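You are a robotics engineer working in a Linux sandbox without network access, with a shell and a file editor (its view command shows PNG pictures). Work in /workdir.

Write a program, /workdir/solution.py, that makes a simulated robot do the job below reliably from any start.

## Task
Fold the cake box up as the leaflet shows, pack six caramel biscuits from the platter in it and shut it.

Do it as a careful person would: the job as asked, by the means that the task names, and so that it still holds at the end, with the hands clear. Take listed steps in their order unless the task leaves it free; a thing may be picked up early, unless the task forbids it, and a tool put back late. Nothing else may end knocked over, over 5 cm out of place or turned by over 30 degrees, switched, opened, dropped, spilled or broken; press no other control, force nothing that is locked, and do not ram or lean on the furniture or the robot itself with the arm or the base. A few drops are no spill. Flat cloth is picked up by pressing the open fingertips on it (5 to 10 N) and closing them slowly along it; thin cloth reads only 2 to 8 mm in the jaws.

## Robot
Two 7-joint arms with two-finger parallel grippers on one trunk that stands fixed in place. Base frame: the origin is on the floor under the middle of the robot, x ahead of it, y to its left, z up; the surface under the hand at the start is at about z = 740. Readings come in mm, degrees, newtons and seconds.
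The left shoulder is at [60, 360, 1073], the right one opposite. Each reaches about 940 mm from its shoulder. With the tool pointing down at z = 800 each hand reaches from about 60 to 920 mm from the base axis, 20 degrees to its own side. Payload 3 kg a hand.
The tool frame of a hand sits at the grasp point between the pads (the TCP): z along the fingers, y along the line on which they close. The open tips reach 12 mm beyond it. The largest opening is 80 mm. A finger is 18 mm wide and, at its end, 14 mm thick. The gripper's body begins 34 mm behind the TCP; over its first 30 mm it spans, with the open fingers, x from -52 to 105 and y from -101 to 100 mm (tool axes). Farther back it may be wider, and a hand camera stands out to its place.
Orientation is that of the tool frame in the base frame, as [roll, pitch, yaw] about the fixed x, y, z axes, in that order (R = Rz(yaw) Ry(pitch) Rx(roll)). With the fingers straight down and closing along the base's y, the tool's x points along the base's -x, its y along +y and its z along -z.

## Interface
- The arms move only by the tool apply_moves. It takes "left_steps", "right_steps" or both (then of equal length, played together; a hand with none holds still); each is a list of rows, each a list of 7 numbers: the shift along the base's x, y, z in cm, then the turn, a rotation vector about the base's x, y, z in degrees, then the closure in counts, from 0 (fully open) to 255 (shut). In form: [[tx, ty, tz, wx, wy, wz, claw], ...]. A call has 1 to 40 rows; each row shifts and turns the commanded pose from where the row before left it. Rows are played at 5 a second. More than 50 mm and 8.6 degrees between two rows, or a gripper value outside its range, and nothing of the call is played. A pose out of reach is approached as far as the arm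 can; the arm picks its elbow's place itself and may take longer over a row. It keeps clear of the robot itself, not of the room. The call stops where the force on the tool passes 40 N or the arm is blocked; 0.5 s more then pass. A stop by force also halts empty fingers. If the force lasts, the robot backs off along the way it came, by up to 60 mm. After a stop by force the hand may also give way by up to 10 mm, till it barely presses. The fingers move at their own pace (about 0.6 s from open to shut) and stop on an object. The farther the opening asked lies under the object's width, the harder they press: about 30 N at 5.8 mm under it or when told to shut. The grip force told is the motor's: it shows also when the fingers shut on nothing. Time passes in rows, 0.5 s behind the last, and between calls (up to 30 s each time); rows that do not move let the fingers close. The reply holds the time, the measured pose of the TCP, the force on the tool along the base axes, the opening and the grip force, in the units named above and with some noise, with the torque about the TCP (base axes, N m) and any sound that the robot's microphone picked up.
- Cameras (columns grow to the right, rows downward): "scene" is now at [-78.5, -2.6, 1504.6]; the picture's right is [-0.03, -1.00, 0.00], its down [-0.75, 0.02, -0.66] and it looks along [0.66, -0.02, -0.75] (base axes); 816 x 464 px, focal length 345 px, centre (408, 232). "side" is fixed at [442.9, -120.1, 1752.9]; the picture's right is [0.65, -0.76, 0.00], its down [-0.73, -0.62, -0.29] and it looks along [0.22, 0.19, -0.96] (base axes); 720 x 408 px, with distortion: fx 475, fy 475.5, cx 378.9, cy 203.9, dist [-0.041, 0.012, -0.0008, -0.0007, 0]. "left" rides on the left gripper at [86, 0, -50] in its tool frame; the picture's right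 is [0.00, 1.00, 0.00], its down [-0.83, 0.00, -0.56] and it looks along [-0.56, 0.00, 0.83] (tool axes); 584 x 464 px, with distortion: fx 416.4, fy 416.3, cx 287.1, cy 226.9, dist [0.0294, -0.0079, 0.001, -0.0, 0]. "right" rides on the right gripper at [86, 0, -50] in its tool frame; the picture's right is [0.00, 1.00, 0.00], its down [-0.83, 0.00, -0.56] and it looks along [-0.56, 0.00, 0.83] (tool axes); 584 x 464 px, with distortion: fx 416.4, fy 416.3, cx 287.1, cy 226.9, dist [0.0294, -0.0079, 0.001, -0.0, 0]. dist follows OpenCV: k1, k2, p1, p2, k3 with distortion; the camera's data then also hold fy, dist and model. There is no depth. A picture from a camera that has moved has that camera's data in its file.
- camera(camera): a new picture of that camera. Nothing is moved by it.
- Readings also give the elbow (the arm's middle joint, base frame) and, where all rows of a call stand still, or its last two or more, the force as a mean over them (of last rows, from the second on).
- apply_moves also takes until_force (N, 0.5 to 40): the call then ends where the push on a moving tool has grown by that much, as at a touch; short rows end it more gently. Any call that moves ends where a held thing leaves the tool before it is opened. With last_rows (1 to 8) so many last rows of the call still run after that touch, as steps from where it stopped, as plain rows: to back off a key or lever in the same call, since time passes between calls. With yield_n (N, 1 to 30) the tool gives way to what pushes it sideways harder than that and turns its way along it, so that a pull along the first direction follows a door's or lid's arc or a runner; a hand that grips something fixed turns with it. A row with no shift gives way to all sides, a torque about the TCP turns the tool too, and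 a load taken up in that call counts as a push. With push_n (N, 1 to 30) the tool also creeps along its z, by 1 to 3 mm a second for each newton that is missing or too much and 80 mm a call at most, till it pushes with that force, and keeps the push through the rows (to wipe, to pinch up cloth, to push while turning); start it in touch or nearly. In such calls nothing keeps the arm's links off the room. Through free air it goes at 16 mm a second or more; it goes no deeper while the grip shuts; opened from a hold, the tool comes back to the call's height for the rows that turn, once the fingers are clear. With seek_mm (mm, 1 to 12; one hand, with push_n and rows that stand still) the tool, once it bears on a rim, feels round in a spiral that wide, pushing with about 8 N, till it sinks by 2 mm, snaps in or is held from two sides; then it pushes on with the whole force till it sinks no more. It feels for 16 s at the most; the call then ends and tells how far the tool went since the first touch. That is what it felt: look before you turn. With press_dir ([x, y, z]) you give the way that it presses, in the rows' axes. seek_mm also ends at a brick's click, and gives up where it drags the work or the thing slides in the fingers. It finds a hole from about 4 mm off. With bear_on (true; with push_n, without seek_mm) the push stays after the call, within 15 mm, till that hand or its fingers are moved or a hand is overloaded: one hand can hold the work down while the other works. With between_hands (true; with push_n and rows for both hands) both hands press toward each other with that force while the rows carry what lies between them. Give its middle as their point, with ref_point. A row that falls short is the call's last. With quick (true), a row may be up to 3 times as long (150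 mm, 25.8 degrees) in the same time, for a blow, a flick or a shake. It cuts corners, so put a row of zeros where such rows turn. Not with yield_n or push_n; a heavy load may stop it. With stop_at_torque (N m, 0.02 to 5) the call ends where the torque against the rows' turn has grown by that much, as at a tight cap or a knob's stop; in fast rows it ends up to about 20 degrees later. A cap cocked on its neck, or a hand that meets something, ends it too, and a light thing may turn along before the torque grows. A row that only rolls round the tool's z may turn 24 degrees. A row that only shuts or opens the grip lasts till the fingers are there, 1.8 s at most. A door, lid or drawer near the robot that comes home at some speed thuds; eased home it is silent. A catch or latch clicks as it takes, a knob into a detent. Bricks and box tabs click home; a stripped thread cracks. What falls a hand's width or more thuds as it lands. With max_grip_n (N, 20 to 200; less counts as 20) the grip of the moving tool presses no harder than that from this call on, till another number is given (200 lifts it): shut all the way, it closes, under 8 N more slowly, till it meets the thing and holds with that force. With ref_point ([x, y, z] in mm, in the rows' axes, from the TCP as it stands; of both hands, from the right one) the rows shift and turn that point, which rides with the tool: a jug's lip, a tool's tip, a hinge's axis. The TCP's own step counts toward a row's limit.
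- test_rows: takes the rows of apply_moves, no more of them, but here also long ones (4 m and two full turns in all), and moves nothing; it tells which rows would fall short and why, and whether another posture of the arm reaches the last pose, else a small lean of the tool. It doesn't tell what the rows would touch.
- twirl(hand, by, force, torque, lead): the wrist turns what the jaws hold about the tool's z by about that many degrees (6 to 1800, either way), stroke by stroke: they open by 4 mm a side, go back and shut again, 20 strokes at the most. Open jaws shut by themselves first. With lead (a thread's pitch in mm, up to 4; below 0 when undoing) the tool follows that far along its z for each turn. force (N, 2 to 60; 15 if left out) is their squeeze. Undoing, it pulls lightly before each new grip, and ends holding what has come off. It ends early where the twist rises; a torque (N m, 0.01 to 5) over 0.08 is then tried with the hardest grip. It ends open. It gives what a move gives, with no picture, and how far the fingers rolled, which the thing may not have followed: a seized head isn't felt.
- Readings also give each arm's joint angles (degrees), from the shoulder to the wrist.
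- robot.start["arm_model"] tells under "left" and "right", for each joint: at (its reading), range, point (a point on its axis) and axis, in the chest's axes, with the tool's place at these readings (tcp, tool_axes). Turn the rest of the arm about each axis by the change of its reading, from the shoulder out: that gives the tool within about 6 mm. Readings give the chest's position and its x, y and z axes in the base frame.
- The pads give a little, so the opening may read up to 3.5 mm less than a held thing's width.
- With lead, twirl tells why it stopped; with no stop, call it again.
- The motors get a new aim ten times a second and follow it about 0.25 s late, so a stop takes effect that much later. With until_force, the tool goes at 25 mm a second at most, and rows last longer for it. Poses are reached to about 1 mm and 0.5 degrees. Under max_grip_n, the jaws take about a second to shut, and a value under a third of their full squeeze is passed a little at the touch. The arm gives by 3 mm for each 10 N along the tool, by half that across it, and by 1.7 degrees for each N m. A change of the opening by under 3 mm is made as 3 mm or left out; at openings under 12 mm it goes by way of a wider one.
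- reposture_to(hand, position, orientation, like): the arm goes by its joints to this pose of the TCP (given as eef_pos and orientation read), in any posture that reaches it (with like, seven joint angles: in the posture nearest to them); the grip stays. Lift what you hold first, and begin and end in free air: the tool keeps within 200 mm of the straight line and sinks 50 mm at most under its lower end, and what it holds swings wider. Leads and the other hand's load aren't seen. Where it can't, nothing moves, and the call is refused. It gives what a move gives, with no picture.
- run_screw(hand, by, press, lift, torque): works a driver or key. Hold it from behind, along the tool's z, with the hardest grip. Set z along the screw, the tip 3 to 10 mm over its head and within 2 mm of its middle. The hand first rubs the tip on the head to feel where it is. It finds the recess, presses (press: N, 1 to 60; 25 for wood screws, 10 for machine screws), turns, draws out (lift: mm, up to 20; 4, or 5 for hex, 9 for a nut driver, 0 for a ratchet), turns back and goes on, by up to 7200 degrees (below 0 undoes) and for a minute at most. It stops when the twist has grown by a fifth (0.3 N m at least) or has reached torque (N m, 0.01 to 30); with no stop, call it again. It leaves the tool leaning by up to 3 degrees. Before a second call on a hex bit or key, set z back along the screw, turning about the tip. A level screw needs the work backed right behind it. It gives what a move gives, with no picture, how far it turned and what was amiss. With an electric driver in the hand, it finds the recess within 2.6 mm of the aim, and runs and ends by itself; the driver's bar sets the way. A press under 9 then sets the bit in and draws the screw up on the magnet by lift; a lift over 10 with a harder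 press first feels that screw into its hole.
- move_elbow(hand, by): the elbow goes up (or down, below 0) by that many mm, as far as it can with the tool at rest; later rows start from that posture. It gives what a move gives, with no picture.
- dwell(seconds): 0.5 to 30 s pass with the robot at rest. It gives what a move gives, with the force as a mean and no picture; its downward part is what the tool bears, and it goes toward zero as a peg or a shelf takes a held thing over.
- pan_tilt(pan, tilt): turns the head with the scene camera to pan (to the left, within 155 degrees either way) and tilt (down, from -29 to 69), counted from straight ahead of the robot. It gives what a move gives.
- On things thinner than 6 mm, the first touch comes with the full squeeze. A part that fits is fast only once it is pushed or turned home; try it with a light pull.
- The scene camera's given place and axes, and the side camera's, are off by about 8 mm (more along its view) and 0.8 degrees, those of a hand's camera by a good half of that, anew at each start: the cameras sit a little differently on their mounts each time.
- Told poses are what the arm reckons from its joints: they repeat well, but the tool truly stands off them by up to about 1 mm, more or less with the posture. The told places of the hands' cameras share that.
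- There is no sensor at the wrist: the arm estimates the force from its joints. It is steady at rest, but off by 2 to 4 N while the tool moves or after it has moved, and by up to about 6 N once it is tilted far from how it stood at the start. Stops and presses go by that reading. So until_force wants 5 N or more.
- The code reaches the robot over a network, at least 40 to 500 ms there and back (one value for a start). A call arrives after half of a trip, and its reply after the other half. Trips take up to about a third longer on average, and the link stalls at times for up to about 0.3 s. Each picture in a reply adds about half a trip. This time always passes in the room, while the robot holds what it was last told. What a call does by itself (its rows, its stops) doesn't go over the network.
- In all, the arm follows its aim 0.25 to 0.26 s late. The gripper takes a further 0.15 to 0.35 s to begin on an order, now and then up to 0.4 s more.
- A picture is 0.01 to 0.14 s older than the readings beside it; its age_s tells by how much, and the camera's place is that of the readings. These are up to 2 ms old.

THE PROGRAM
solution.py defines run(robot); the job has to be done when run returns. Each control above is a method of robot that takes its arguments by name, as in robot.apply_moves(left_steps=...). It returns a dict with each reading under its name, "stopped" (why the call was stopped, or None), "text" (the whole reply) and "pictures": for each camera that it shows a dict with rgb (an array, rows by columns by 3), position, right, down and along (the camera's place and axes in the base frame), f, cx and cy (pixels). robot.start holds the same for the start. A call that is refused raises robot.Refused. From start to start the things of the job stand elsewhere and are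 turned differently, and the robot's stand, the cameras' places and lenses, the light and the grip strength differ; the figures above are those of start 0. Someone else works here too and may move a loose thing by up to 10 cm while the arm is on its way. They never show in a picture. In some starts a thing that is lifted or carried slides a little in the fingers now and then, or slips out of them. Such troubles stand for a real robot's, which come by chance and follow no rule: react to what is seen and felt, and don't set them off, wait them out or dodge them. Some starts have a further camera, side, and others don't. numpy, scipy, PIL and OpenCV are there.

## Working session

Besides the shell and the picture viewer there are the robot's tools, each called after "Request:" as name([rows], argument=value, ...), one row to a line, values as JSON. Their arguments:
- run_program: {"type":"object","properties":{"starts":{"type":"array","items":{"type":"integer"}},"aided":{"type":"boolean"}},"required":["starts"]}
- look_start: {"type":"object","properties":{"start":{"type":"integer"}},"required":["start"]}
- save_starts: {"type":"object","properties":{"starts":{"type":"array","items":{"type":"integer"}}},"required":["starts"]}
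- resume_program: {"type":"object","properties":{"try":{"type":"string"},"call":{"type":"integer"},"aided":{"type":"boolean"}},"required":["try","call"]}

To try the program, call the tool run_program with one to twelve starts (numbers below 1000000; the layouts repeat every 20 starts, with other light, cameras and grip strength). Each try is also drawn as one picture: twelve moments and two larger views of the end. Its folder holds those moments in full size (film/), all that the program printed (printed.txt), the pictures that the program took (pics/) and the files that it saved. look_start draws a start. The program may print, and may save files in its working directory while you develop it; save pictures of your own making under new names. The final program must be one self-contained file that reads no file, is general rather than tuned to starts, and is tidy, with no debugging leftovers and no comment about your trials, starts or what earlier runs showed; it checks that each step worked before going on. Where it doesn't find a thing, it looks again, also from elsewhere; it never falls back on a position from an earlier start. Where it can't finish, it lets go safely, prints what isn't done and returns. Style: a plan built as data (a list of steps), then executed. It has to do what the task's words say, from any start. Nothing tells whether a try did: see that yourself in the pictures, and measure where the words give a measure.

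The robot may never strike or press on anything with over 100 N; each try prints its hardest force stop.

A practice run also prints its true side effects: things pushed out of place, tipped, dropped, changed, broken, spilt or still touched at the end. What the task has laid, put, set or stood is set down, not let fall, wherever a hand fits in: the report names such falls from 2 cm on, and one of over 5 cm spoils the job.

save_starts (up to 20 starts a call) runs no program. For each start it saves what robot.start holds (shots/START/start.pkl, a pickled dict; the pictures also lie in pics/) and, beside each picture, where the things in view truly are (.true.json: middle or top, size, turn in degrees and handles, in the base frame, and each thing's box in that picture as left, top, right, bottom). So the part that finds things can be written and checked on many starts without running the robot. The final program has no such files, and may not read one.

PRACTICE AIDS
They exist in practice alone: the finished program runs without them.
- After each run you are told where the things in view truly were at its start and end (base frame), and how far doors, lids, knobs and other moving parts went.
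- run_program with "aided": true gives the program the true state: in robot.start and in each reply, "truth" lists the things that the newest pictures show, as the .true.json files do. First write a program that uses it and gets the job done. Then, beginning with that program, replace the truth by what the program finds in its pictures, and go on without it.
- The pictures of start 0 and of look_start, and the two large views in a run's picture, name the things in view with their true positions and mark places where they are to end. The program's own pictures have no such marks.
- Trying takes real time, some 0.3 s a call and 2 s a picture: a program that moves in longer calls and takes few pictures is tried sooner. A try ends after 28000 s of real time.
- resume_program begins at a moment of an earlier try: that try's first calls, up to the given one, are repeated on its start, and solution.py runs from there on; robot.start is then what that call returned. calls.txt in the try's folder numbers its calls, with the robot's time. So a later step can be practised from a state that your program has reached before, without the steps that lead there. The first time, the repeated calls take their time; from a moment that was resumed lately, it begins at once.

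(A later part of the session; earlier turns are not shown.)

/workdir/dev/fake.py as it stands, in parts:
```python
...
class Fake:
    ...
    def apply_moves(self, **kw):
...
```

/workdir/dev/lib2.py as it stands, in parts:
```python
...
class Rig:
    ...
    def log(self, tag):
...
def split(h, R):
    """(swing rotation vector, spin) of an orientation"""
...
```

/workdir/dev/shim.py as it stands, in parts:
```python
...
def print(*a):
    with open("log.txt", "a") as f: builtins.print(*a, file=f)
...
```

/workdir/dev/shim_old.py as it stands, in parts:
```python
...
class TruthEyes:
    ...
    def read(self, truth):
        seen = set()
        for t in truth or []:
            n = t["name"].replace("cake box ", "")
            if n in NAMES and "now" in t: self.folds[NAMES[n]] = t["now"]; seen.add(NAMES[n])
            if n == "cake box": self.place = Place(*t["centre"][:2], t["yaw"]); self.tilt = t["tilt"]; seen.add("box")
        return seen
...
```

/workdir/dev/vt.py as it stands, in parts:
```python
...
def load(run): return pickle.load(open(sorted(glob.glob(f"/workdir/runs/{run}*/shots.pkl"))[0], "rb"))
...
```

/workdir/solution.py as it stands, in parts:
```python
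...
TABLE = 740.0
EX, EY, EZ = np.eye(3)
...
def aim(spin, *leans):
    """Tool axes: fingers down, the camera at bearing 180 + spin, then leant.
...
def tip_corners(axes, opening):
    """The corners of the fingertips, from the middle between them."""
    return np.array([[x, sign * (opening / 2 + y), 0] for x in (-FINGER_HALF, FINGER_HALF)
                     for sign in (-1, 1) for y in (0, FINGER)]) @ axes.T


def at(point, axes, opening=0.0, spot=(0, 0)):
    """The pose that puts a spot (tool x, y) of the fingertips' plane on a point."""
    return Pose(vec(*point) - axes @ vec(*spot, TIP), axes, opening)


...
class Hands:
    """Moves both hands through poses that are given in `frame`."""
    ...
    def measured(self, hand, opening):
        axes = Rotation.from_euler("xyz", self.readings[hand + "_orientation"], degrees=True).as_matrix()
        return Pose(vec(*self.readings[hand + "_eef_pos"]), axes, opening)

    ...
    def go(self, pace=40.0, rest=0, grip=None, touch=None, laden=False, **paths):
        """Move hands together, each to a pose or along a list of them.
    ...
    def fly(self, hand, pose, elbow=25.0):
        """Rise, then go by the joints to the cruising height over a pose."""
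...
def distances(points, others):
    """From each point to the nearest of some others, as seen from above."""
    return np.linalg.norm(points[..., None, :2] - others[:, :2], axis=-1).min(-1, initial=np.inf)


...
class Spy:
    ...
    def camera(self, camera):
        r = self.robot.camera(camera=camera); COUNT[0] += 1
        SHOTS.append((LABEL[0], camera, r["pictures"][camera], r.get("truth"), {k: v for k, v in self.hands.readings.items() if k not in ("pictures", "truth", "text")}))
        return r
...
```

```bash
cd /workdir; head -5 runs/107_start309/calls.txt | cut -c1-300; for d in runs/107_*; do echo "## $d"; awk '/survey grip/{on=1; n=0; if(s!="")print s; s=""; next} on&&/apply/{n++; if(n>=3){match($0,/\[[0-9]+\]/); t=substr($0,RSTART,RLENGTH); match($0,/w[0-9.]+ g-?[0-9.]+/); x=substr($0,RSTART,RLENGTH); s=s" "x; if($0~/crash/)s=s"CRASH"; split(x,a," "); g=substr(a[2],2)+0; if(g>3||n>12){k++; if(k>=2){on=0;k=0}}}} END{print s}' $d/log.txt; done
```

```text
1 4.9 s reposture_to
2 10.2 s reposture_to
3 10.3 s camera
4 12.1 s reposture_to
5 16.8 s reposture_to
## runs/107_start309
 w46.7 g0.1 w45.8 g0.1 w45.8 g0.0 w44.8 g0.2 w44.5 g2.3 w44.3 g5.2 w44.3 g4.8
 w46.9 g0.1 w46.0 g0.1 w45.0 g0.0 w45.0 g0.1 w44.1 g0.9 w33.6 g0.6CRASH w43.7 g0.0 w42.8 g0.1 w42.0 g0.1 w40.7 g0.1 w40.7 g0.0 w79.6 g0.0
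 w46.7 g0.0 w46.2 g0.1 w45.0 g0.1 w45.0 g0.0 w44.3 g0.3 w44.1 g4.0 w44.1 g4.5
 w46.9 g0.1 w46.0 g0.1 w46.0 g0.0 w45.0 g0.1 w43.7 g0.3CRASH w43.7 g0.0 w79.6 g0.1 w55.7 g0.0 w55.7 g0.0
 w46.7 g0.1 w45.8 g0.1 w45.8 g0.0 w44.8 g0.1 w44.6 g3.4 w44.6 g3.2
 w46.7 g0.0 w46.7 g0.1 w45.4 g0.0 w44.8 g1.2 w44.6 g3.8 w44.6 g3.8
## runs/107_start310
 w46.6 g0.0 w46.6 g0.1 w45.6 g0.0 w44.5 g0.1 w43.5 g0.1 w43.5 g0.0 w42.5 g0.0 w41.5 g0.0 w40.5 g0.2 w40.5 g0.1 w79.6 g0.0 w55.8 g0.0
 w46.6 g0.0 w46.6 g0.1 w45.6 g0.1 w45.2 g0.1 w44.2 g0.1 w43.9 g2.0 w43.9 g7.1 w43.5 g6.5
 w46.6 g0.0 w46.6 g0.2 w45.9 g0.1 w44.5 g0.1 w44.2 g2.2 w44.2 g3.2 w44.2 g3.6
 w46.9 g0.1 w45.9 g0.1 w45.9 g0.1 w44.9 g0.0 w44.5 g3.1 w44.5 g3.2
 w47.6 g0.1 w46.2 g0.1 w45.2 g0.2 w45.2 g0.1 w44.5 g12.8 w44.5 g0.1CRASH w44.5 g0.0 w79.9 g0.0 w56.1 g0.1 w56.1 g0.1
 w46.9 g0.3 w46.2 g0.1 w45.2 g0.0 w44.5 g1.3 w44.5 g3.5
 w46.6 g0.0 w46.6 g0.0 w45.6 g0.0 w44.5 g0.1 w44.2 g2.8 w43.9 g9.2 w44.2 g4.1
 w46.9 g0.4 w45.9 g0.1 w45.2 g0.6 w44.9 g0.0 w43.9 g0.0 w43.9 g3.2 w43.9 g3.5
## runs/107_start320
 w47.0 g0.3 w45.9 g0.0 w45.1 g0.0 w45.1 g0.0 w34.4 g0.1CRASH w44.0 g0.1 w42.9 g0.1 w42.2 g0.4 w42.2 g0.0 w41.1 g0.1 w41.1 g0.1 w79.9 g0.1
 w47.0 g0.1 w45.9 g0.1 w45.9 g0.0 w45.1 g0.0 w44.4 g1.1 w44.0 g2.3 w44.0 g5.5 w44.0 g5.6
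 w47.0 g0.5 w46.2 g0.0 w45.5 g0.0 w44.4 g0.0 w44.4 g0.0 w44.0 g3.8 w44.0 g3.4
 w47.0 g0.0 w45.9 g0.1 w45.9 g0.0 w45.1 g0.0 w44.4 g0.5 w44.0 g3.1 w44.0 g3.3
 w47.0 g0.3 w45.9 g0.0 w45.9 g0.1 w45.1 g0.0 w44.8 g1.5 w44.4 g4.3 w44.4 g4.0
 w55.9 g0.0 w79.9 g0.1 w55.9 g0.1 w55.9 g0.1
 w47.0 g0.0 w46.2 g0.1 w45.5 g0.1 w44.8 g1.1 w44.4 g0.0CRASH w44.4 g0.0 w79.9 g0.0 w55.9 g0.0 w55.9 g0.1 w55.9 g0.1 w79.9 g0.1 w55.9 g0.0
 w45.9 g0.1 w42.9 g0.0 w44.0 g0.0 w42.9 g0.1 w44.0 g0.1 w42.9 g0.9 w41.1 g0.0 w40.0 g0.1 w41.1 g0.1 w41.1 g0.0 w79.9 g0.1 w55.9 g0.1
## runs/107_start321
 w47.2 g0.1 w46.1 g0.1 w46.1 g0.2 w45.0 g0.1 w44.6 g2.1 w44.6 g6.1 w44.6 g4.9
 w46.8 g0.1 w46.8 g0.1 w45.7 g0.1 w45.0 g0.5 w44.6 g2.8 w44.6 g5.1 w44.6 g4.7
 w47.5 g0.1 w46.4 g0.0 w45.4 g0.0 w44.6 g1.1 w44.6 g2.6 w44.3 g5.8 w42.5 g0.0 w42.5 g0.1 w79.9 g0.0 w56.2 g0.1 w56.2 g0.0
 w47.5 g0.0 w46.8 g1.0 w46.1 g2.9 w45.7 g8.9 w46.1 g4.3
 w46.8 g0.0 w46.1 g0.0 w46.1 g0.0 w45.0 g0.2 w43.9 g0.0 w43.9 g1.6 w43.6 g5.7 w41.8 g0.1 w41.8 g0.1 w79.6 g0.1 w55.4 g0.1
 w46.8 g0.1 w46.8 g0.0 w45.7 g0.1 w44.6 g0.2 w43.9 g1.2 w43.9 g3.2 w43.9 g2.8 w43.9 g2.4 w52.9 g0.0 w52.9 g0.1 w52.9 g0.0
 w46.8 g0.0 w46.1 g0.1 w46.1 g0.1 w45.0 g0.1 w44.3 g1.8 w44.3 g2.6 w44.3 g5.6 w44.3 g5.2
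 w47.2 g0.1 w46.1 g0.2 w45.7 g0.1 w44.6 g0.0 w44.6 g2.2 w44.3 g6.1 w44.3 g5.3
## runs/107_start322
 w47.0 g0.1 w45.9 g0.0 w45.9 g0.0 w44.8 g0.0 w44.0 g0.0 w43.7 g2.8 w43.7 g7.5 w43.7 g7.2
 w46.6 g0.1 w46.2 g0.0 w45.5 g0.1 w44.4 g0.0 w44.0 g0.2 w44.0 g2.8 w44.0 g6.3 w44.0 g6.1
 w47.0 g0.1 w45.9 g0.1 w45.9 g0.1 w44.8 g0.2 w44.0 g1.0 w44.0 g3.2 w44.0 g3.2
 w47.0 g0.1 w46.2 g0.0 w45.5 g0.1 w44.8 g1.6 w44.8 g2.9 w44.8 g6.0 w44.8 g5.7
 w46.6 g0.0 w46.6 g0.0 w45.9 g0.0 w44.8 g1.1 w44.8 g2.8 w44.4 g3.0 w44.4 g6.4 w44.4 g6.5
 w47.4 g0.1 w45.9 g0.1 w45.9 g0.0 w44.8 g0.0 w44.4 g3.0 w44.4 g7.3 w44.4 g6.2
## runs/107_start323
 w47.0 g0.1 w46.0 g0.1 w46.0 g0.1 w44.3 g0.0 w44.1 g0.4 w43.9 g2.4 w43.8 g5.3 w43.8 g4.8
 w46.8 g0.0 w46.1 g0.1 w45.1 g0.1 w44.9 g0.5 w44.8 g2.4 w44.7 g5.3 w44.7 g5.0
 w46.7 g0.0 w46.7 g0.0 w45.7 g0.0 w44.8 g0.1 w44.4 g1.4 w44.3 g2.9 w44.2 g5.1 w44.2 g4.6
 w46.6 g0.1 w46.6 g0.0 w45.5 g0.1 w44.7 g1.1 w44.6 g2.2 w44.5 g4.5 w44.5 g5.0
 w47.5 g0.1 w46.5 g0.1 w45.5 g0.1 w44.7 g0.3 w44.6 g1.5 w44.5 g4.9 w44.5 g4.7
 w47.0 g0.1 w46.0 g0.1 w45.0 g0.0 w45.0 g0.1 w34.2 g0.1CRASH w44.4 g0.1 w43.2 g0.0 w42.5 g0.2 w41.5 g0.1 w40.5 g0.0 w40.5 g0.1 w79.5 g0.1
## runs/107_start324
 w47.0 g0.1 w45.9 g0.1 w45.9 g0.1 w44.8 g1.2 w44.8 g3.7 w44.8 g4.4
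 w46.6 g0.2 w46.6 g0.1 w45.9 g0.1 w44.8 g0.0 w44.4 g3.2 w44.4 g2.5 w44.4 g3.0 w53.3 g0.0 w53.3 g0.1 w53.3 g0.1 w79.9 g0.0
 w47.0 g0.0 w45.9 g0.1 w45.1 g0.1 w45.1 g0.0 w44.8 g3.1 w44.8 g3.3
 w46.6 g0.1 w45.9 g0.0 w45.9 g0.1 w44.8 g0.1 w44.0 g0.7 w44.0 g3.6 w44.0 g3.8
 w47.0 g0.0 w45.9 g0.0 w45.9 g0.2 w45.1 g0.4 w44.8 g3.5 w44.8 g2.8 w44.8 g3.6
 w46.6 g0.1 w45.9 g0.1 w45.9 g0.1 w44.8 g0.0 w44.0 g0.7 w43.7 g3.9 w43.7 g3.7
## runs/107_start325
 w46.6 g0.0 w46.6 g0.1 w45.8 g0.1 w44.9 g0.6 w44.7 g2.3 w44.7 g6.3 w44.7 g6.3
 w46.6 g0.0 w46.6 g0.0 w45.8 g0.2 w44.9 g0.3 w44.7 g1.9 w44.5 g5.7 w44.3 g4.9
 w47.0 g0.1 w46.0 g0.0 w46.0 g0.0 w44.9 g0.0 w44.7 g1.9 w44.5 g5.7 w44.3 g5.7
 w47.0 g0.1 w46.0 g0.0 w44.9 g0.1 w44.9 g0.2 w44.1 g0.1 w43.9 g2.7 w43.7 g5.5 w43.7 g6.1
 w46.6 g0.1 w46.6 g0.0 w45.8 g0.1 w44.7 g0.1 w44.3 g1.1 w44.1 g2.5 w44.1 g5.3 w44.1 g5.5
 w47.0 g0.0 w46.0 g0.0 w46.0 g0.1 w44.9 g0.1 w44.5 g1.9 w44.5 g4.6 w42.8 g0.1 w42.8 g0.1 w79.8 g0.1 w55.9 g0.1 w55.9 g0.0
 w46.8 g0.2 w46.0 g0.1 w46.0 g0.1 w44.9 g0.0 w44.1 g0.4 w44.1 g2.5 w43.9 g5.2 w43.9 g5.8
## runs/107_start326
 w47.6 g0.0 w46.6 g0.0 w45.6 g0.1 w44.9 g0.6 w44.5 g2.2 w44.5 g5.2 w44.5 g5.4
 w46.6 g0.0 w46.2 g0.1 w45.2 g0.1 w45.2 g0.0 w44.5 g3.1 w43.5 g0.0CRASH w43.5 g0.1 w79.6 g0.1 w55.4 g0.0 w55.4 g0.1
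 w47.6 g0.1 w46.6 g0.2 w45.6 g0.1 w44.9 g1.1 w44.9 g2.1 w44.5 g5.6
 w46.6 g0.1 w46.6 g0.2 w45.6 g0.1 w44.5 g0.0 w44.2 g1.5 w44.2 g2.0 w44.2 g4.8 w42.2 g0.0 w42.2 g0.1 w79.9 g0.1 w56.1 g0.1
 w46.9 g0.1 w45.9 g0.0 w45.9 g0.0 w44.9 g0.0 w44.2 g0.1 w43.9 g3.1 w42.8 g0.1CRASH w42.8 g0.0 w79.9 g0.0 w55.8 g0.0 w55.8 g0.2
 w46.9 g0.1 w45.9 g0.0 w45.6 g0.1 w44.5 g0.0 w43.9 g0.8 w43.9 g2.2 w43.9 g5.3 w43.9 g5.4
 w46.6 g0.1 w45.6 g0.2 w45.6 g0.1 w44.5 g0.0 w44.2 g1.8 w44.2 g2.8 w43.9 g5.3 w43.9 g4.9
## runs/107_start327
 w46.6 g0.1 w46.6 g0.0 w45.1 g0.0 w45.1 g0.2 w44.0 g0.1 w43.9 g1.8 w43.7 g6.7 w43.7 g6.3
 w46.8 g0.0 w46.8 g0.0 w45.7 g0.1 w45.1 g0.5 w44.9 g4.2 w44.9 g4.1
 w46.8 g0.1 w45.7 g0.0 w45.7 g0.1 w44.9 g0.5 w44.5 g2.0 w44.4 g4.7 w44.4 g4.4
 w46.9 g0.1 w46.1 g0.3 w45.7 g0.1 w44.9 g0.1 w44.5 g1.3 w44.4 g4.2 w44.4 g4.5
 w46.9 g0.1 w46.1 g0.2 w46.1 g0.0 w45.1 g0.6 w44.0 g0.3 w44.0 g1.9 w43.9 g6.0 w43.9 g6.3
 w46.9 g0.0 w45.7 g0.1 w45.7 g0.0 w44.7 g1.1 w44.7 g2.0 w44.5 g4.4 w44.5 g4.6
## runs/107_start328
 w47.0 g0.1 w45.8 g0.1 w46.1 g0.1 w45.1 g0.1 w44.9 g2.4 w44.6 g3.4 w44.6 g6.4
 w46.8 g0.1 w46.6 g0.1 w46.1 g0.1 w45.1 g0.1 w44.4 g0.1 w41.8 g3.1CRASH w43.7 g0.0 w42.7 g0.1 w41.8 g0.1 w40.8 g0.0 w40.8 g0.1
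 w46.8 g0.0 w45.8 g0.2 w45.8 g0.1 w44.9 g0.1 w44.6 g2.4 w44.4 g2.7 w44.4 g6.6 w44.4 g6.5
 w47.0 g0.1 w46.1 g0.1 w46.1 g0.2 w45.1 g0.0 w44.6 g1.9 w44.4 g5.3 w44.4 g4.5
 w47.0 g0.0 w46.6 g0.1 w45.6 g0.1 w44.6 g0.3 w44.4 g2.8 w44.4 g3.7 w44.4 g3.8
 w47.0 g0.0 w46.1 g0.0 w46.1 g0.0 w45.1 g0.1 w44.6 g2.5 w44.6 g6.4 w44.6 g6.0
## runs/107_start331
 w47.0 g0.2 w46.5 g0.1 w45.6 g0.1 w44.5 g0.0 w43.7 g20.4 w43.7 g20.8
 w46.8 g0.0 w46.5 g0.1 w45.4 g0.5 w44.8 g1.3 w44.5 g1.8 w44.5 g4.6 w44.5 g3.9
 w46.5 g0.0 w46.2 g0.2 w45.1 g0.1 w45.1 g0.0 w44.0 g0.1 w44.0 g1.5 w43.7 g4.7 w43.7 g4.4
 w46.8 g0.1 w46.5 g0.0 w45.4 g0.2 w44.8 g0.9 w44.8 g2.2 w44.8 g3.9 w44.8 g4.2
 w46.8 g0.0 w46.5 g0.1 w45.4 g0.0 w44.5 g0.0 w44.2 g0.1 w44.2 g2.4 w44.0 g3.6 w44.0 g4.0
 w46.8 g0.0 w45.9 g0.0 w45.9 g0.1 w44.8 g0.7 w44.8 g2.0 w44.8 g4.6 w44.8 g3.9
```

```bash
cd /workdir; cat > dev/t21.py <<'E'
import glob,re
for d in sorted(glob.glob('runs/107_*')):
    T={int(l.split()[0]):float(l.split()[1]) for l in open(d+'/calls.txt') if l.split()[0].isdigit()}
    L=open(d+'/log.txt').read().split('\n')
    print('##',d)
    for i,l in enumerate(L):
        if 'survey grip' in l:
            s='';k=0
            for m in L[i+3:i+13]:
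                x=re.search(r'c(\d+) .*w([\d.]+) g(-?[\d.]+)',m)
                if not x: break
                c=int(x[1]); s+=f" [{T[c]-T[c-1]:.1f}s {x[2]} {x[3]}{'!!CRASH' if 'crash' in m else ''}]"
                if float(x[3])>3 or 'crash' in m: k+=1
                if k>=1: break
            print(s)
E
python3 dev/t21.py | head -60; grep -n -B6 -A3 crash runs/107_start323/log.txt | cut -c1-250; grep -n "def take_biscuit" -A28 dev/src_bak_1300/4_steps.py
```

```text
## runs/107_start309
 [1.8s 46.7 0.1] [1.5s 45.8 0.1] [2.0s 45.8 0.0] [2.0s 44.8 0.2] [1.9s 44.5 2.3] [2.2s 44.3 5.2]
 [1.7s 46.9 0.1] [2.0s 46.0 0.1] [2.0s 45.0 0.0] [1.5s 45.0 0.1] [2.0s 44.1 0.9] [1.3s 33.6 0.6!!CRASH]
 [1.6s 46.7 0.0] [2.0s 46.2 0.1] [2.0s 45.0 0.1] [1.9s 45.0 0.0] [1.9s 44.3 0.3] [1.9s 44.1 4.0]
 [1.9s 46.9 0.1] [2.0s 46.0 0.1] [2.1s 46.0 0.0] [1.9s 45.0 0.1] [2.1s 43.7 0.3!!CRASH]
 [1.7s 46.7 0.1] [2.0s 45.8 0.1] [1.9s 45.8 0.0] [2.0s 44.8 0.1] [1.6s 44.6 3.4]
 [1.7s 46.7 0.0] [1.9s 46.7 0.1] [1.9s 45.4 0.0] [2.0s 44.8 1.2] [1.5s 44.6 3.8]
## runs/107_start310
 [1.7s 46.6 0.0] [2.0s 46.6 0.1] [2.1s 45.6 0.0] [2.0s 44.5 0.1] [2.1s 43.5 0.1] [2.1s 43.5 0.0] [2.1s 42.5 0.0] [2.0s 41.5 0.0] [1.6s 40.5 0.2]
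 [1.9s 46.6 0.0] [2.0s 46.6 0.1] [1.6s 45.6 0.1] [1.5s 45.2 0.1] [2.1s 44.2 0.1] [2.1s 43.9 2.0] [2.2s 43.9 7.1]
 [1.9s 46.6 0.0] [2.2s 46.6 0.2] [1.9s 45.9 0.1] [1.7s 44.5 0.1] [1.5s 44.2 2.2] [1.8s 44.2 3.2]
 [1.7s 46.9 0.1] [1.6s 45.9 0.1] [1.9s 45.9 0.1] [2.0s 44.9 0.0] [1.6s 44.5 3.1]
 [1.8s 47.6 0.1] [2.1s 46.2 0.1] [2.0s 45.2 0.2] [2.1s 45.2 0.1] [1.5s 44.5 12.8]
 [1.7s 46.9 0.3] [1.6s 46.2 0.1] [2.0s 45.2 0.0] [1.5s 44.5 1.3] [2.5s 44.5 3.5]
 [1.8s 46.6 0.0] [1.9s 46.6 0.0] [2.1s 45.6 0.0] [2.1s 44.5 0.1] [2.1s 44.2 2.8] [1.1s 43.9 9.2]
 [1.7s 46.9 0.4] [2.1s 45.9 0.1] [2.0s 45.2 0.6] [1.9s 44.9 0.0] [2.0s 43.9 0.0] [1.5s 43.9 3.2]
## runs/107_start320
 [1.5s 47.0 0.3] [1.9s 45.9 0.0] [1.8s 45.1 0.0] [1.9s 45.1 0.0] [2.0s 34.4 0.1!!CRASH]
 [1.6s 47.0 0.1] [1.9s 45.9 0.1] [1.7s 45.9 0.0] [1.9s 45.1 0.0] [1.9s 44.4 1.1] [2.0s 44.0 2.3] [1.8s 44.0 5.5]
 [1.8s 47.0 0.5] [1.4s 46.2 0.0] [1.8s 45.5 0.0] [1.9s 44.4 0.0] [1.8s 44.4 0.0] [1.9s 44.0 3.8]
 [1.8s 47.0 0.0] [1.8s 45.9 0.1] [1.8s 45.9 0.0] [1.9s 45.1 0.0] [1.3s 44.4 0.5] [2.0s 44.0 3.1]
 [1.7s 47.0 0.3] [1.9s 45.9 0.0] [1.4s 45.9 0.1] [1.8s 45.1 0.0] [1.4s 44.8 1.5] [1.6s 44.4 4.3]

 [1.6s 47.0 0.0] [1.9s 46.2 0.1] [1.8s 45.5 0.1] [1.9s 44.8 1.1] [1.3s 44.4 0.0!!CRASH]
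 [1.8s 45.9 0.1] [2.7s 42.9 0.0] [1.8s 44.0 0.0] [6.5s 42.9 0.1] [2.7s 44.0 0.1] [2.4s 42.9 0.9] [1.7s 41.1 0.0] [1.8s 40.0 0.1] [2.7s 41.1 0.1]
## runs/107_start321
 [2.0s 47.2 0.1] [1.8s 46.1 0.1] [1.9s 46.1 0.2] [1.9s 45.0 0.1] [1.6s 44.6 2.1] [1.8s 44.6 6.1]
 [1.6s 46.8 0.1] [1.4s 46.8 0.1] [1.9s 45.7 0.1] [1.4s 45.0 0.5] [1.4s 44.6 2.8] [2.1s 44.6 5.1]
 [1.7s 47.5 0.1] [1.9s 46.4 0.0] [1.9s 45.4 0.0] [1.9s 44.6 1.1] [1.4s 44.6 2.6] [2.1s 44.3 5.8]
 [1.6s 47.5 0.0] [6.2s 46.8 1.0] [2.1s 46.1 2.9] [1.0s 45.7 8.9]
 [1.8s 46.8 0.0] [1.8s 46.1 0.0] [1.8s 46.1 0.0] [1.9s 45.0 0.2] [1.9s 43.9 0.0] [1.4s 43.9 1.6] [2.3s 43.6 5.7]
 [1.7s 46.8 0.1] [1.8s 46.8 0.0] [1.9s 45.7 0.1] [1.9s 44.6 0.2] [1.4s 43.9 1.2] [2.0s 43.9 3.2]
 [1.6s 46.8 0.0] [1.9s 46.1 0.1] [1.9s 46.1 0.1] [2.0s 45.0 0.1] [1.9s 44.3 1.8] [1.8s 44.3 2.6] [1.0s 44.3 5.6]
 [1.8s 47.2 0.1] [1.4s 46.1 0.2] [1.8s 45.7 0.1] [2.0s 44.6 0.0] [1.8s 44.6 2.2] [2.3s 44.3 6.1]
## runs/107_start322
 [1.7s 47.0 0.1] [2.0s 45.9 0.0] [2.0s 45.9 0.0] [2.1s 44.8 0.0] [1.5s 44.0 0.0] [1.5s 43.7 2.8] [2.4s 43.7 7.5]
 [1.7s 46.6 0.1] [2.0s 46.2 0.0] [2.1s 45.5 0.1] [2.0s 44.4 0.0] [1.9s 44.0 0.2] [1.7s 44.0 2.8] [1.7s 44.0 6.3]
 [1.7s 47.0 0.1] [1.5s 45.9 0.1] [1.9s 45.9 0.1] [2.1s 44.8 0.2] [2.2s 44.0 1.0] [1.5s 44.0 3.2]
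 [2.0s 47.0 0.1] [2.0s 46.2 0.0] [1.5s 45.5 0.1] [2.0s 44.8 1.6] [1.7s 44.8 2.9] [1.8s 44.8 6.0]
 [1.7s 46.6 0.0] [2.0s 46.6 0.0] [2.0s 45.9 0.0] [2.1s 44.8 1.1] [1.7s 44.8 2.8] [1.2s 44.4 3.0] [1.3s 44.4 6.4]
 [1.9s 47.4 0.1] [1.5s 45.9 0.1] [1.9s 45.9 0.0] [2.1s 44.8 0.0] [1.7s 44.4 3.0] [2.2s 44.4 7.3]
## runs/107_start323
 [1.8s 47.0 0.1] [1.6s 46.0 0.1] [2.1s 46.0 0.1] [1.6s 44.3 0.0] [1.9s 44.1 0.4] [1.8s 43.9 2.4] [2.2s 43.8 5.3]
 [2.0s 46.8 0.0] [1.6s 46.1 0.1] [2.1s 45.1 0.1] [2.0s 44.9 0.5] [2.3s 44.8 2.4] [2.0s 44.7 5.3]
 [1.8s 46.7 0.0] [2.1s 46.7 0.0] [2.1s 45.7 0.0] [2.1s 44.8 0.1] [1.7s 44.4 1.4] [2.5s 44.3 2.9] [2.4s 44.2 5.1]
 [1.8s 46.6 0.1] [2.1s 46.6 0.0] [2.0s 45.5 0.1] [1.6s 44.7 1.1] [1.6s 44.6 2.2] [2.5s 44.5 4.5]
 [1.9s 47.5 0.1] [2.1s 46.5 0.1] [2.2s 45.5 0.1] [2.1s 44.7 0.3] [1.6s 44.6 1.5] [2.4s 44.5 4.9]
 [1.8s 47.0 0.1] [1.6s 46.0 0.1] [1.6s 45.0 0.0] [2.0s 45.0 0.1] [1.8s 34.2 0.1!!CRASH]
## runs/107_start324
 [1.8s 47.0 0.1] [1.5s 45.9 0.1] [2.2s 45.9 0.1] [1.9s 44.8 1.2] [1.8s 44.8 3.7]
 [1.9s 46.6 0.2] [2.0s 46.6 0.1] [2.0s 45.9 0.1] [2.1s 44.8 0.0] [2.3s 44.4 3.2]
 [1.9s 47.0 0.0] [2.1s 45.9 0.1] [2.0s 45.1 0.1] [2.1s 45.1 0.0] [2.0s 44.8 3.1]
 [1.7s 46.6 0.1] [1.6s 45.9 0.0] [2.1s 45.9 0.1] [1.9s 44.8 0.1] [1.5s 44.0 0.7] [1.8s 44.0 3.6]
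 [1.8s 47.0 0.0] [2.0s 45.9 0.0] [2.1s 45.9 0.2] [2.0s 45.1 0.4] [1.8s 44.8 3.5]
 [1.8s 46.6 0.1] [1.5s 45.9 0.1] [2.1s 45.9 0.1] [2.1s 44.8 0.0] [2.0s 44.0 0.7] [1.8s 43.7 3.9]
## runs/107_start325
 [2.0s 46.6 0.0] [2.4s 46.6 0.1] [2.3s 45.8 0.1] [2.2s 44.9 0.6] [2.4s 44.7 2.3] [2.7s 44.7 6.3]
 [2.2s 46.6 0.0] [2.3s 46.6 0.0] [2.5s 45.8 0.2] [2.3s 44.9 0.3] [2.2s 44.7 1.9] [2.5s 44.5 5.7]
 [2.2s 47.0 0.1] [2.3s 46.0 0.0] [2.2s 46.0 0.0] [2.2s 44.9 0.0] [2.3s 44.7 1.9] [2.7s 44.5 5.7]
 [2.2s 47.0 0.1] [2.3s 46.0 0.0] [2.2s 44.9 0.1] [2.3s 44.9 0.2] [2.2s 44.1 0.1] [1.8s 43.9 2.7] [2.7s 43.7 5.5]
580- v c625 [1314] apply R[ -98.4 -513.5   63.7] F[-1. -4.  0.] w56.0 g0.0 
581- v c626 [1320] apply R[ -98.4 -513.8   11.1] F[ 2. -1. -1.] w56.0 g0.0 
582- v c627 [1321] apply R[ -98.3 -513.7   11.2] F[ 2. -1. -1.] w47.0 g0.1 
583- v c628 [1323] apply R[ -98.3 -513.7   11.2] F[ 2. -1. -1.] w46.0 g0.1 
584- v c629 [1324] apply R[ -98.3 -513.7   11.2] F[ 2. -1. -1.] w45.0 g0.0 
585- v c630 [1326] apply R[ -98.3 -513.7   11.2] F[ 2. -1. -1.] w45.0 g0.1 
586:   c631 [1328] apply R[ -98.3 -513.7   11.3] F[ 2. -1. -1.] w34.2 g0.1 ['heard: crash', 'stopped in row 4 (right hand): the held thing left the tool; the commanded pose is now the measured one']
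587- v c632 [1330] apply R[ -98.3 -513.3   10.8] F[ 3. -3. -0.] w44.4 g0.1 
588- v c633 [1332] apply R[ -98.3 -513.4   10.9] F[ 3. -3. -0.] w43.2 g0.0 
589- v c634 [1333] apply R[ -98.3 -513.4   10.9] F[ 3. -3. -0.] w42.5 g0.2 
321:def take_biscuit(job, biscuit):
322-    """Centre the open fingers over a biscuit, turn them clear of its neighbours and take it lightly by its rim."""
323-    hands, view = job.hands, best_view(job.eyes.box, biscuit)
324-    hands.fly("right", at(biscuit.middle, aim(view), ASTRIDE))
325-    for _ in range(5):
326-        guess = biscuit.middle
327-        hands.go(right=at((*guess[:2], HOVER), aim(view), ASTRIDE))
328-        biscuit, others = job.eyes.biscuit_below(guess)
329-        if math.dist(biscuit.middle[:2], guess[:2]) < 4:
330-            break
331-    else:
332-        raise Trouble("the hand could not be centred over the biscuit")
333-    spin = best_grip(biscuit, others, view, job.failed_grips)
334-    job.failed_grips.append(spin)
335-    hands.go(right=[at((*biscuit.middle[:2], HOVER - 8), aim(step), ASTRIDE) for step in ((view + spin) / 2, spin)])
336-    hands.feel("right", at(biscuit.middle - 5 * EZ, aim(spin), ASTRIDE))
337-    for opening in BISCUIT + vec(6.7, 3.6, 0.5, -2.6):
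338-        hands.jaws("right", opening, grip=20)
339-        if hands.grip("right") > 3.5:
340-            job.failed_grips.clear()
341-            return biscuit, spin
342-    raise Trouble("no biscuit is between the pads")
343-
344-
345-def free_spot(eyes, taken):
346-    """The first spot with room on it. Those filled before come last: the taken biscuit may have hidden another."""
347-    lying = np.vstack([eyes.packed, eyes.strays])
348-    room = np.minimum(distances(SPOTS, lying[distances(lying, taken[None]) > 20]), BISCUIT + 1)
349-    doubt = (distances(SPOTS, eyes.filled) < 7) * (20 - distances(SPOTS, taken[None]) / 20)
```

```bash
cd /workdir; cat src/3a_blank.py | sed -n 1,136p | grep -n "BISCUIT\|PLATTER\|MIDDLE\|RIM\|SPOTS\|TABS\|def " ; python3 - <<'E'
import pickle,glob
S=pickle.load(open('runs/107_start323/shots.pkl','rb'))
for t in S[0][3]:
    if 'box' not in t['name']: print(t)
E
cat dev/build.py
```

```text
13:TABS = 2            # on the inner wall; each clicks into a slot of the base
19:def cut_panels():
20:    def strip(half, first, last, last_half=None):
45:def survey_panels(panels, spacing=6.0):
71:    def __init__(self, place, folds):
83:    def gape(self):
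86:    def turned(self, vectors):
89:    def depth(self, eye, points):
98:    def edges(self, eye):
111:PLATTER = 8.0       # height of the platter's top
112:BISCUIT = 44.5      # a biscuit's width
113:MIDDLE = 10.0       # height of its middle
114:RIM = 7.0           # the rims of its two halves lie this far over and under the middle
115:SPOTS = np.array([(x, y) for y in (55, 5, -45) for x in (34, -34)], float)
121:def sag(tilts):
124:    return 20 * np.sin(angles) + RIM * (np.cos(angles) - 1)
127:def distances(points, others):
132:def beyond_walls(points):
{'name': 'caramel biscuit', 'centre': [577.0, -248.0, 758.0], 'size': [45.0, 44.0, 20.0], 'yaw': 140.0, 'tilt': 0, 'foot_top_z': [748.0, 768.0]}
{'name': 'caramel biscuit', 'centre': [550.0, -175.0, 758.0], 'size': [45.0, 44.0, 20.0], 'yaw': -140.0, 'tilt': 0, 'foot_top_z': [748.0, 768.0]}
{'name': 'caramel biscuit', 'centre': [479.0, -201.0, 758.0], 'size': [45.0, 44.0, 20.0], 'yaw': 180.0, 'tilt': 0, 'foot_top_z': [748.0, 768.0]}
{'name': 'caramel biscuit', 'centre': [603.0, -322.0, 758.0], 'size': [45.0, 44.0, 20.0], 'yaw': 60.0, 'tilt': 0, 'foot_top_z': [748.0, 768.0]}
{'name': 'caramel biscuit', 'centre': [505.0, -274.0, 758.0], 'size': [45.0, 44.0, 20.0], 'yaw': 100.0, 'tilt': 0, 'foot_top_z': [748.0, 768.0]}
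{'name': 'caramel biscuit', 'centre': [531.0, -348.0, 758.0], 'size': [45.0, 44.0, 20.0], 'yaw': 20.0, 'tilt': 0, 'foot_top_z': [748.0, 768.0]}
{'name': 'platter', 'centre': [541.0, -261.0, 744.0], 'size': [146.0, 231.0, 8.0], 'yaw': 20.0, 'tilt': 0, 'foot_top_z': [740.0, 748.0]}
{'name': 'red t-shirt', 'centre': [776.0, -407.0, 772.0], 'corners': [[874.0, -351.0, 747.0], [686.0, -327.0, 743.0], [699.0, -459.0, 743.0], [824.0, -504.0, 751.0]], 'top_z': 843.0, 'own_corners': [[758.0, -416.0, 761.0], [779.0, -422.0, 741.0], [795.0, -347.0, 741.0], [800.0, -512.0, 747.0]], 'lies_open': 0.19, 'neck': [838.0, -411.0, 741.0]}
#!/usr/bin/env python3
"""build.py [extra files...] : src/*.py + extras -> solution.py"""
import glob, sys
text = "".join(open(f).read() for f in sorted(glob.glob("/workdir/src/*.py")))
text += "".join(open(f).read() + "\n" for f in sys.argv[1:])
open("/workdir/solution.py", "w").write(text.rstrip() + "\n")
```

```bash
cd /workdir; cat > dev/g1.py <<'E'
import builtins, traceback
def log(*a):
    with open("log.txt", "a") as f: builtins.print(*a, file=f)
def raw(robot, rows, **k):
    r = robot.apply_moves(right_steps=[[0.0] * 6 + [255 * (1 - o / 80)] for o in rows], **k)
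    return r, r["right_width"], r["right_gripper_force"], "crash" in r["text"]
def method(name, wide, x, grip, same=False):
    def once(robot):
        if not same: raw(robot, [wide] * 4, max_grip_n=grip)
        r, w, g, c = raw(robot, ([wide] if same else [x]) + [x] * 3, max_grip_n=grip)
        r2, w2, g2, c2 = raw(robot, [x] * 5, max_grip_n=grip)
        return f"{w:.1f}/{g:.1f}" + (f">{g2:.1f}" if abs(g2 - g) > 2 else "") + ("!CRASH" if c else "!crash2" if c2 else ""), c or c2
    return name, once
METHODS = [method("same 48>44 g20", 48, 44, 20, True), method("sep 48>44 g20", 48, 44, 20), method("sep 48>43.25 g20", 48, 43.25, 20),
           method("sep 48>42.6 g20", 48, 42.6, 20), method("sep 48>44 g200", 48, 44, 200), method("sep 48>43.25 g200", 48, 43.25, 200)]
N = 25
def run(robot):
  try:
    hands = Hands(robot)
    things = robot.camera(camera="scene")["truth"]
    B = np.array([t["centre"] for t in things if "biscuit" in t["name"]]) - TABLE * EZ
    log("biscuits", len(B))
    for (name, once), b in zip(METHODS, B):
        others = B[np.linalg.norm(B - b, axis=1) > 5]
        spin = max(np.arange(0, 91, 7.5), key=lambda s: distances(b + tip_corners(aim(s), 56), others).min())
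        hands.fly("right", at(b, aim(spin), 56))
        hands.go(right=at(b + 40 * EZ, aim(spin), 56))
        hands.go(pace=10, right=at(b - 5 * EZ, aim(spin), 56))
        out = []
        for _ in range(N):
            s, broke = once(robot); out.append(s)
            if broke: break
        log(name, "|", " ".join(out))
        hands.readings = raw(robot, [56] * 3)[0]
        hands.aims["right"] = hands.measured("right", 56)
  except Exception: log(traceback.format_exc())
E
python3 dev/build.py dev/g1.py; python3 -m py_compile solution.py
```

```text
(no output)
```

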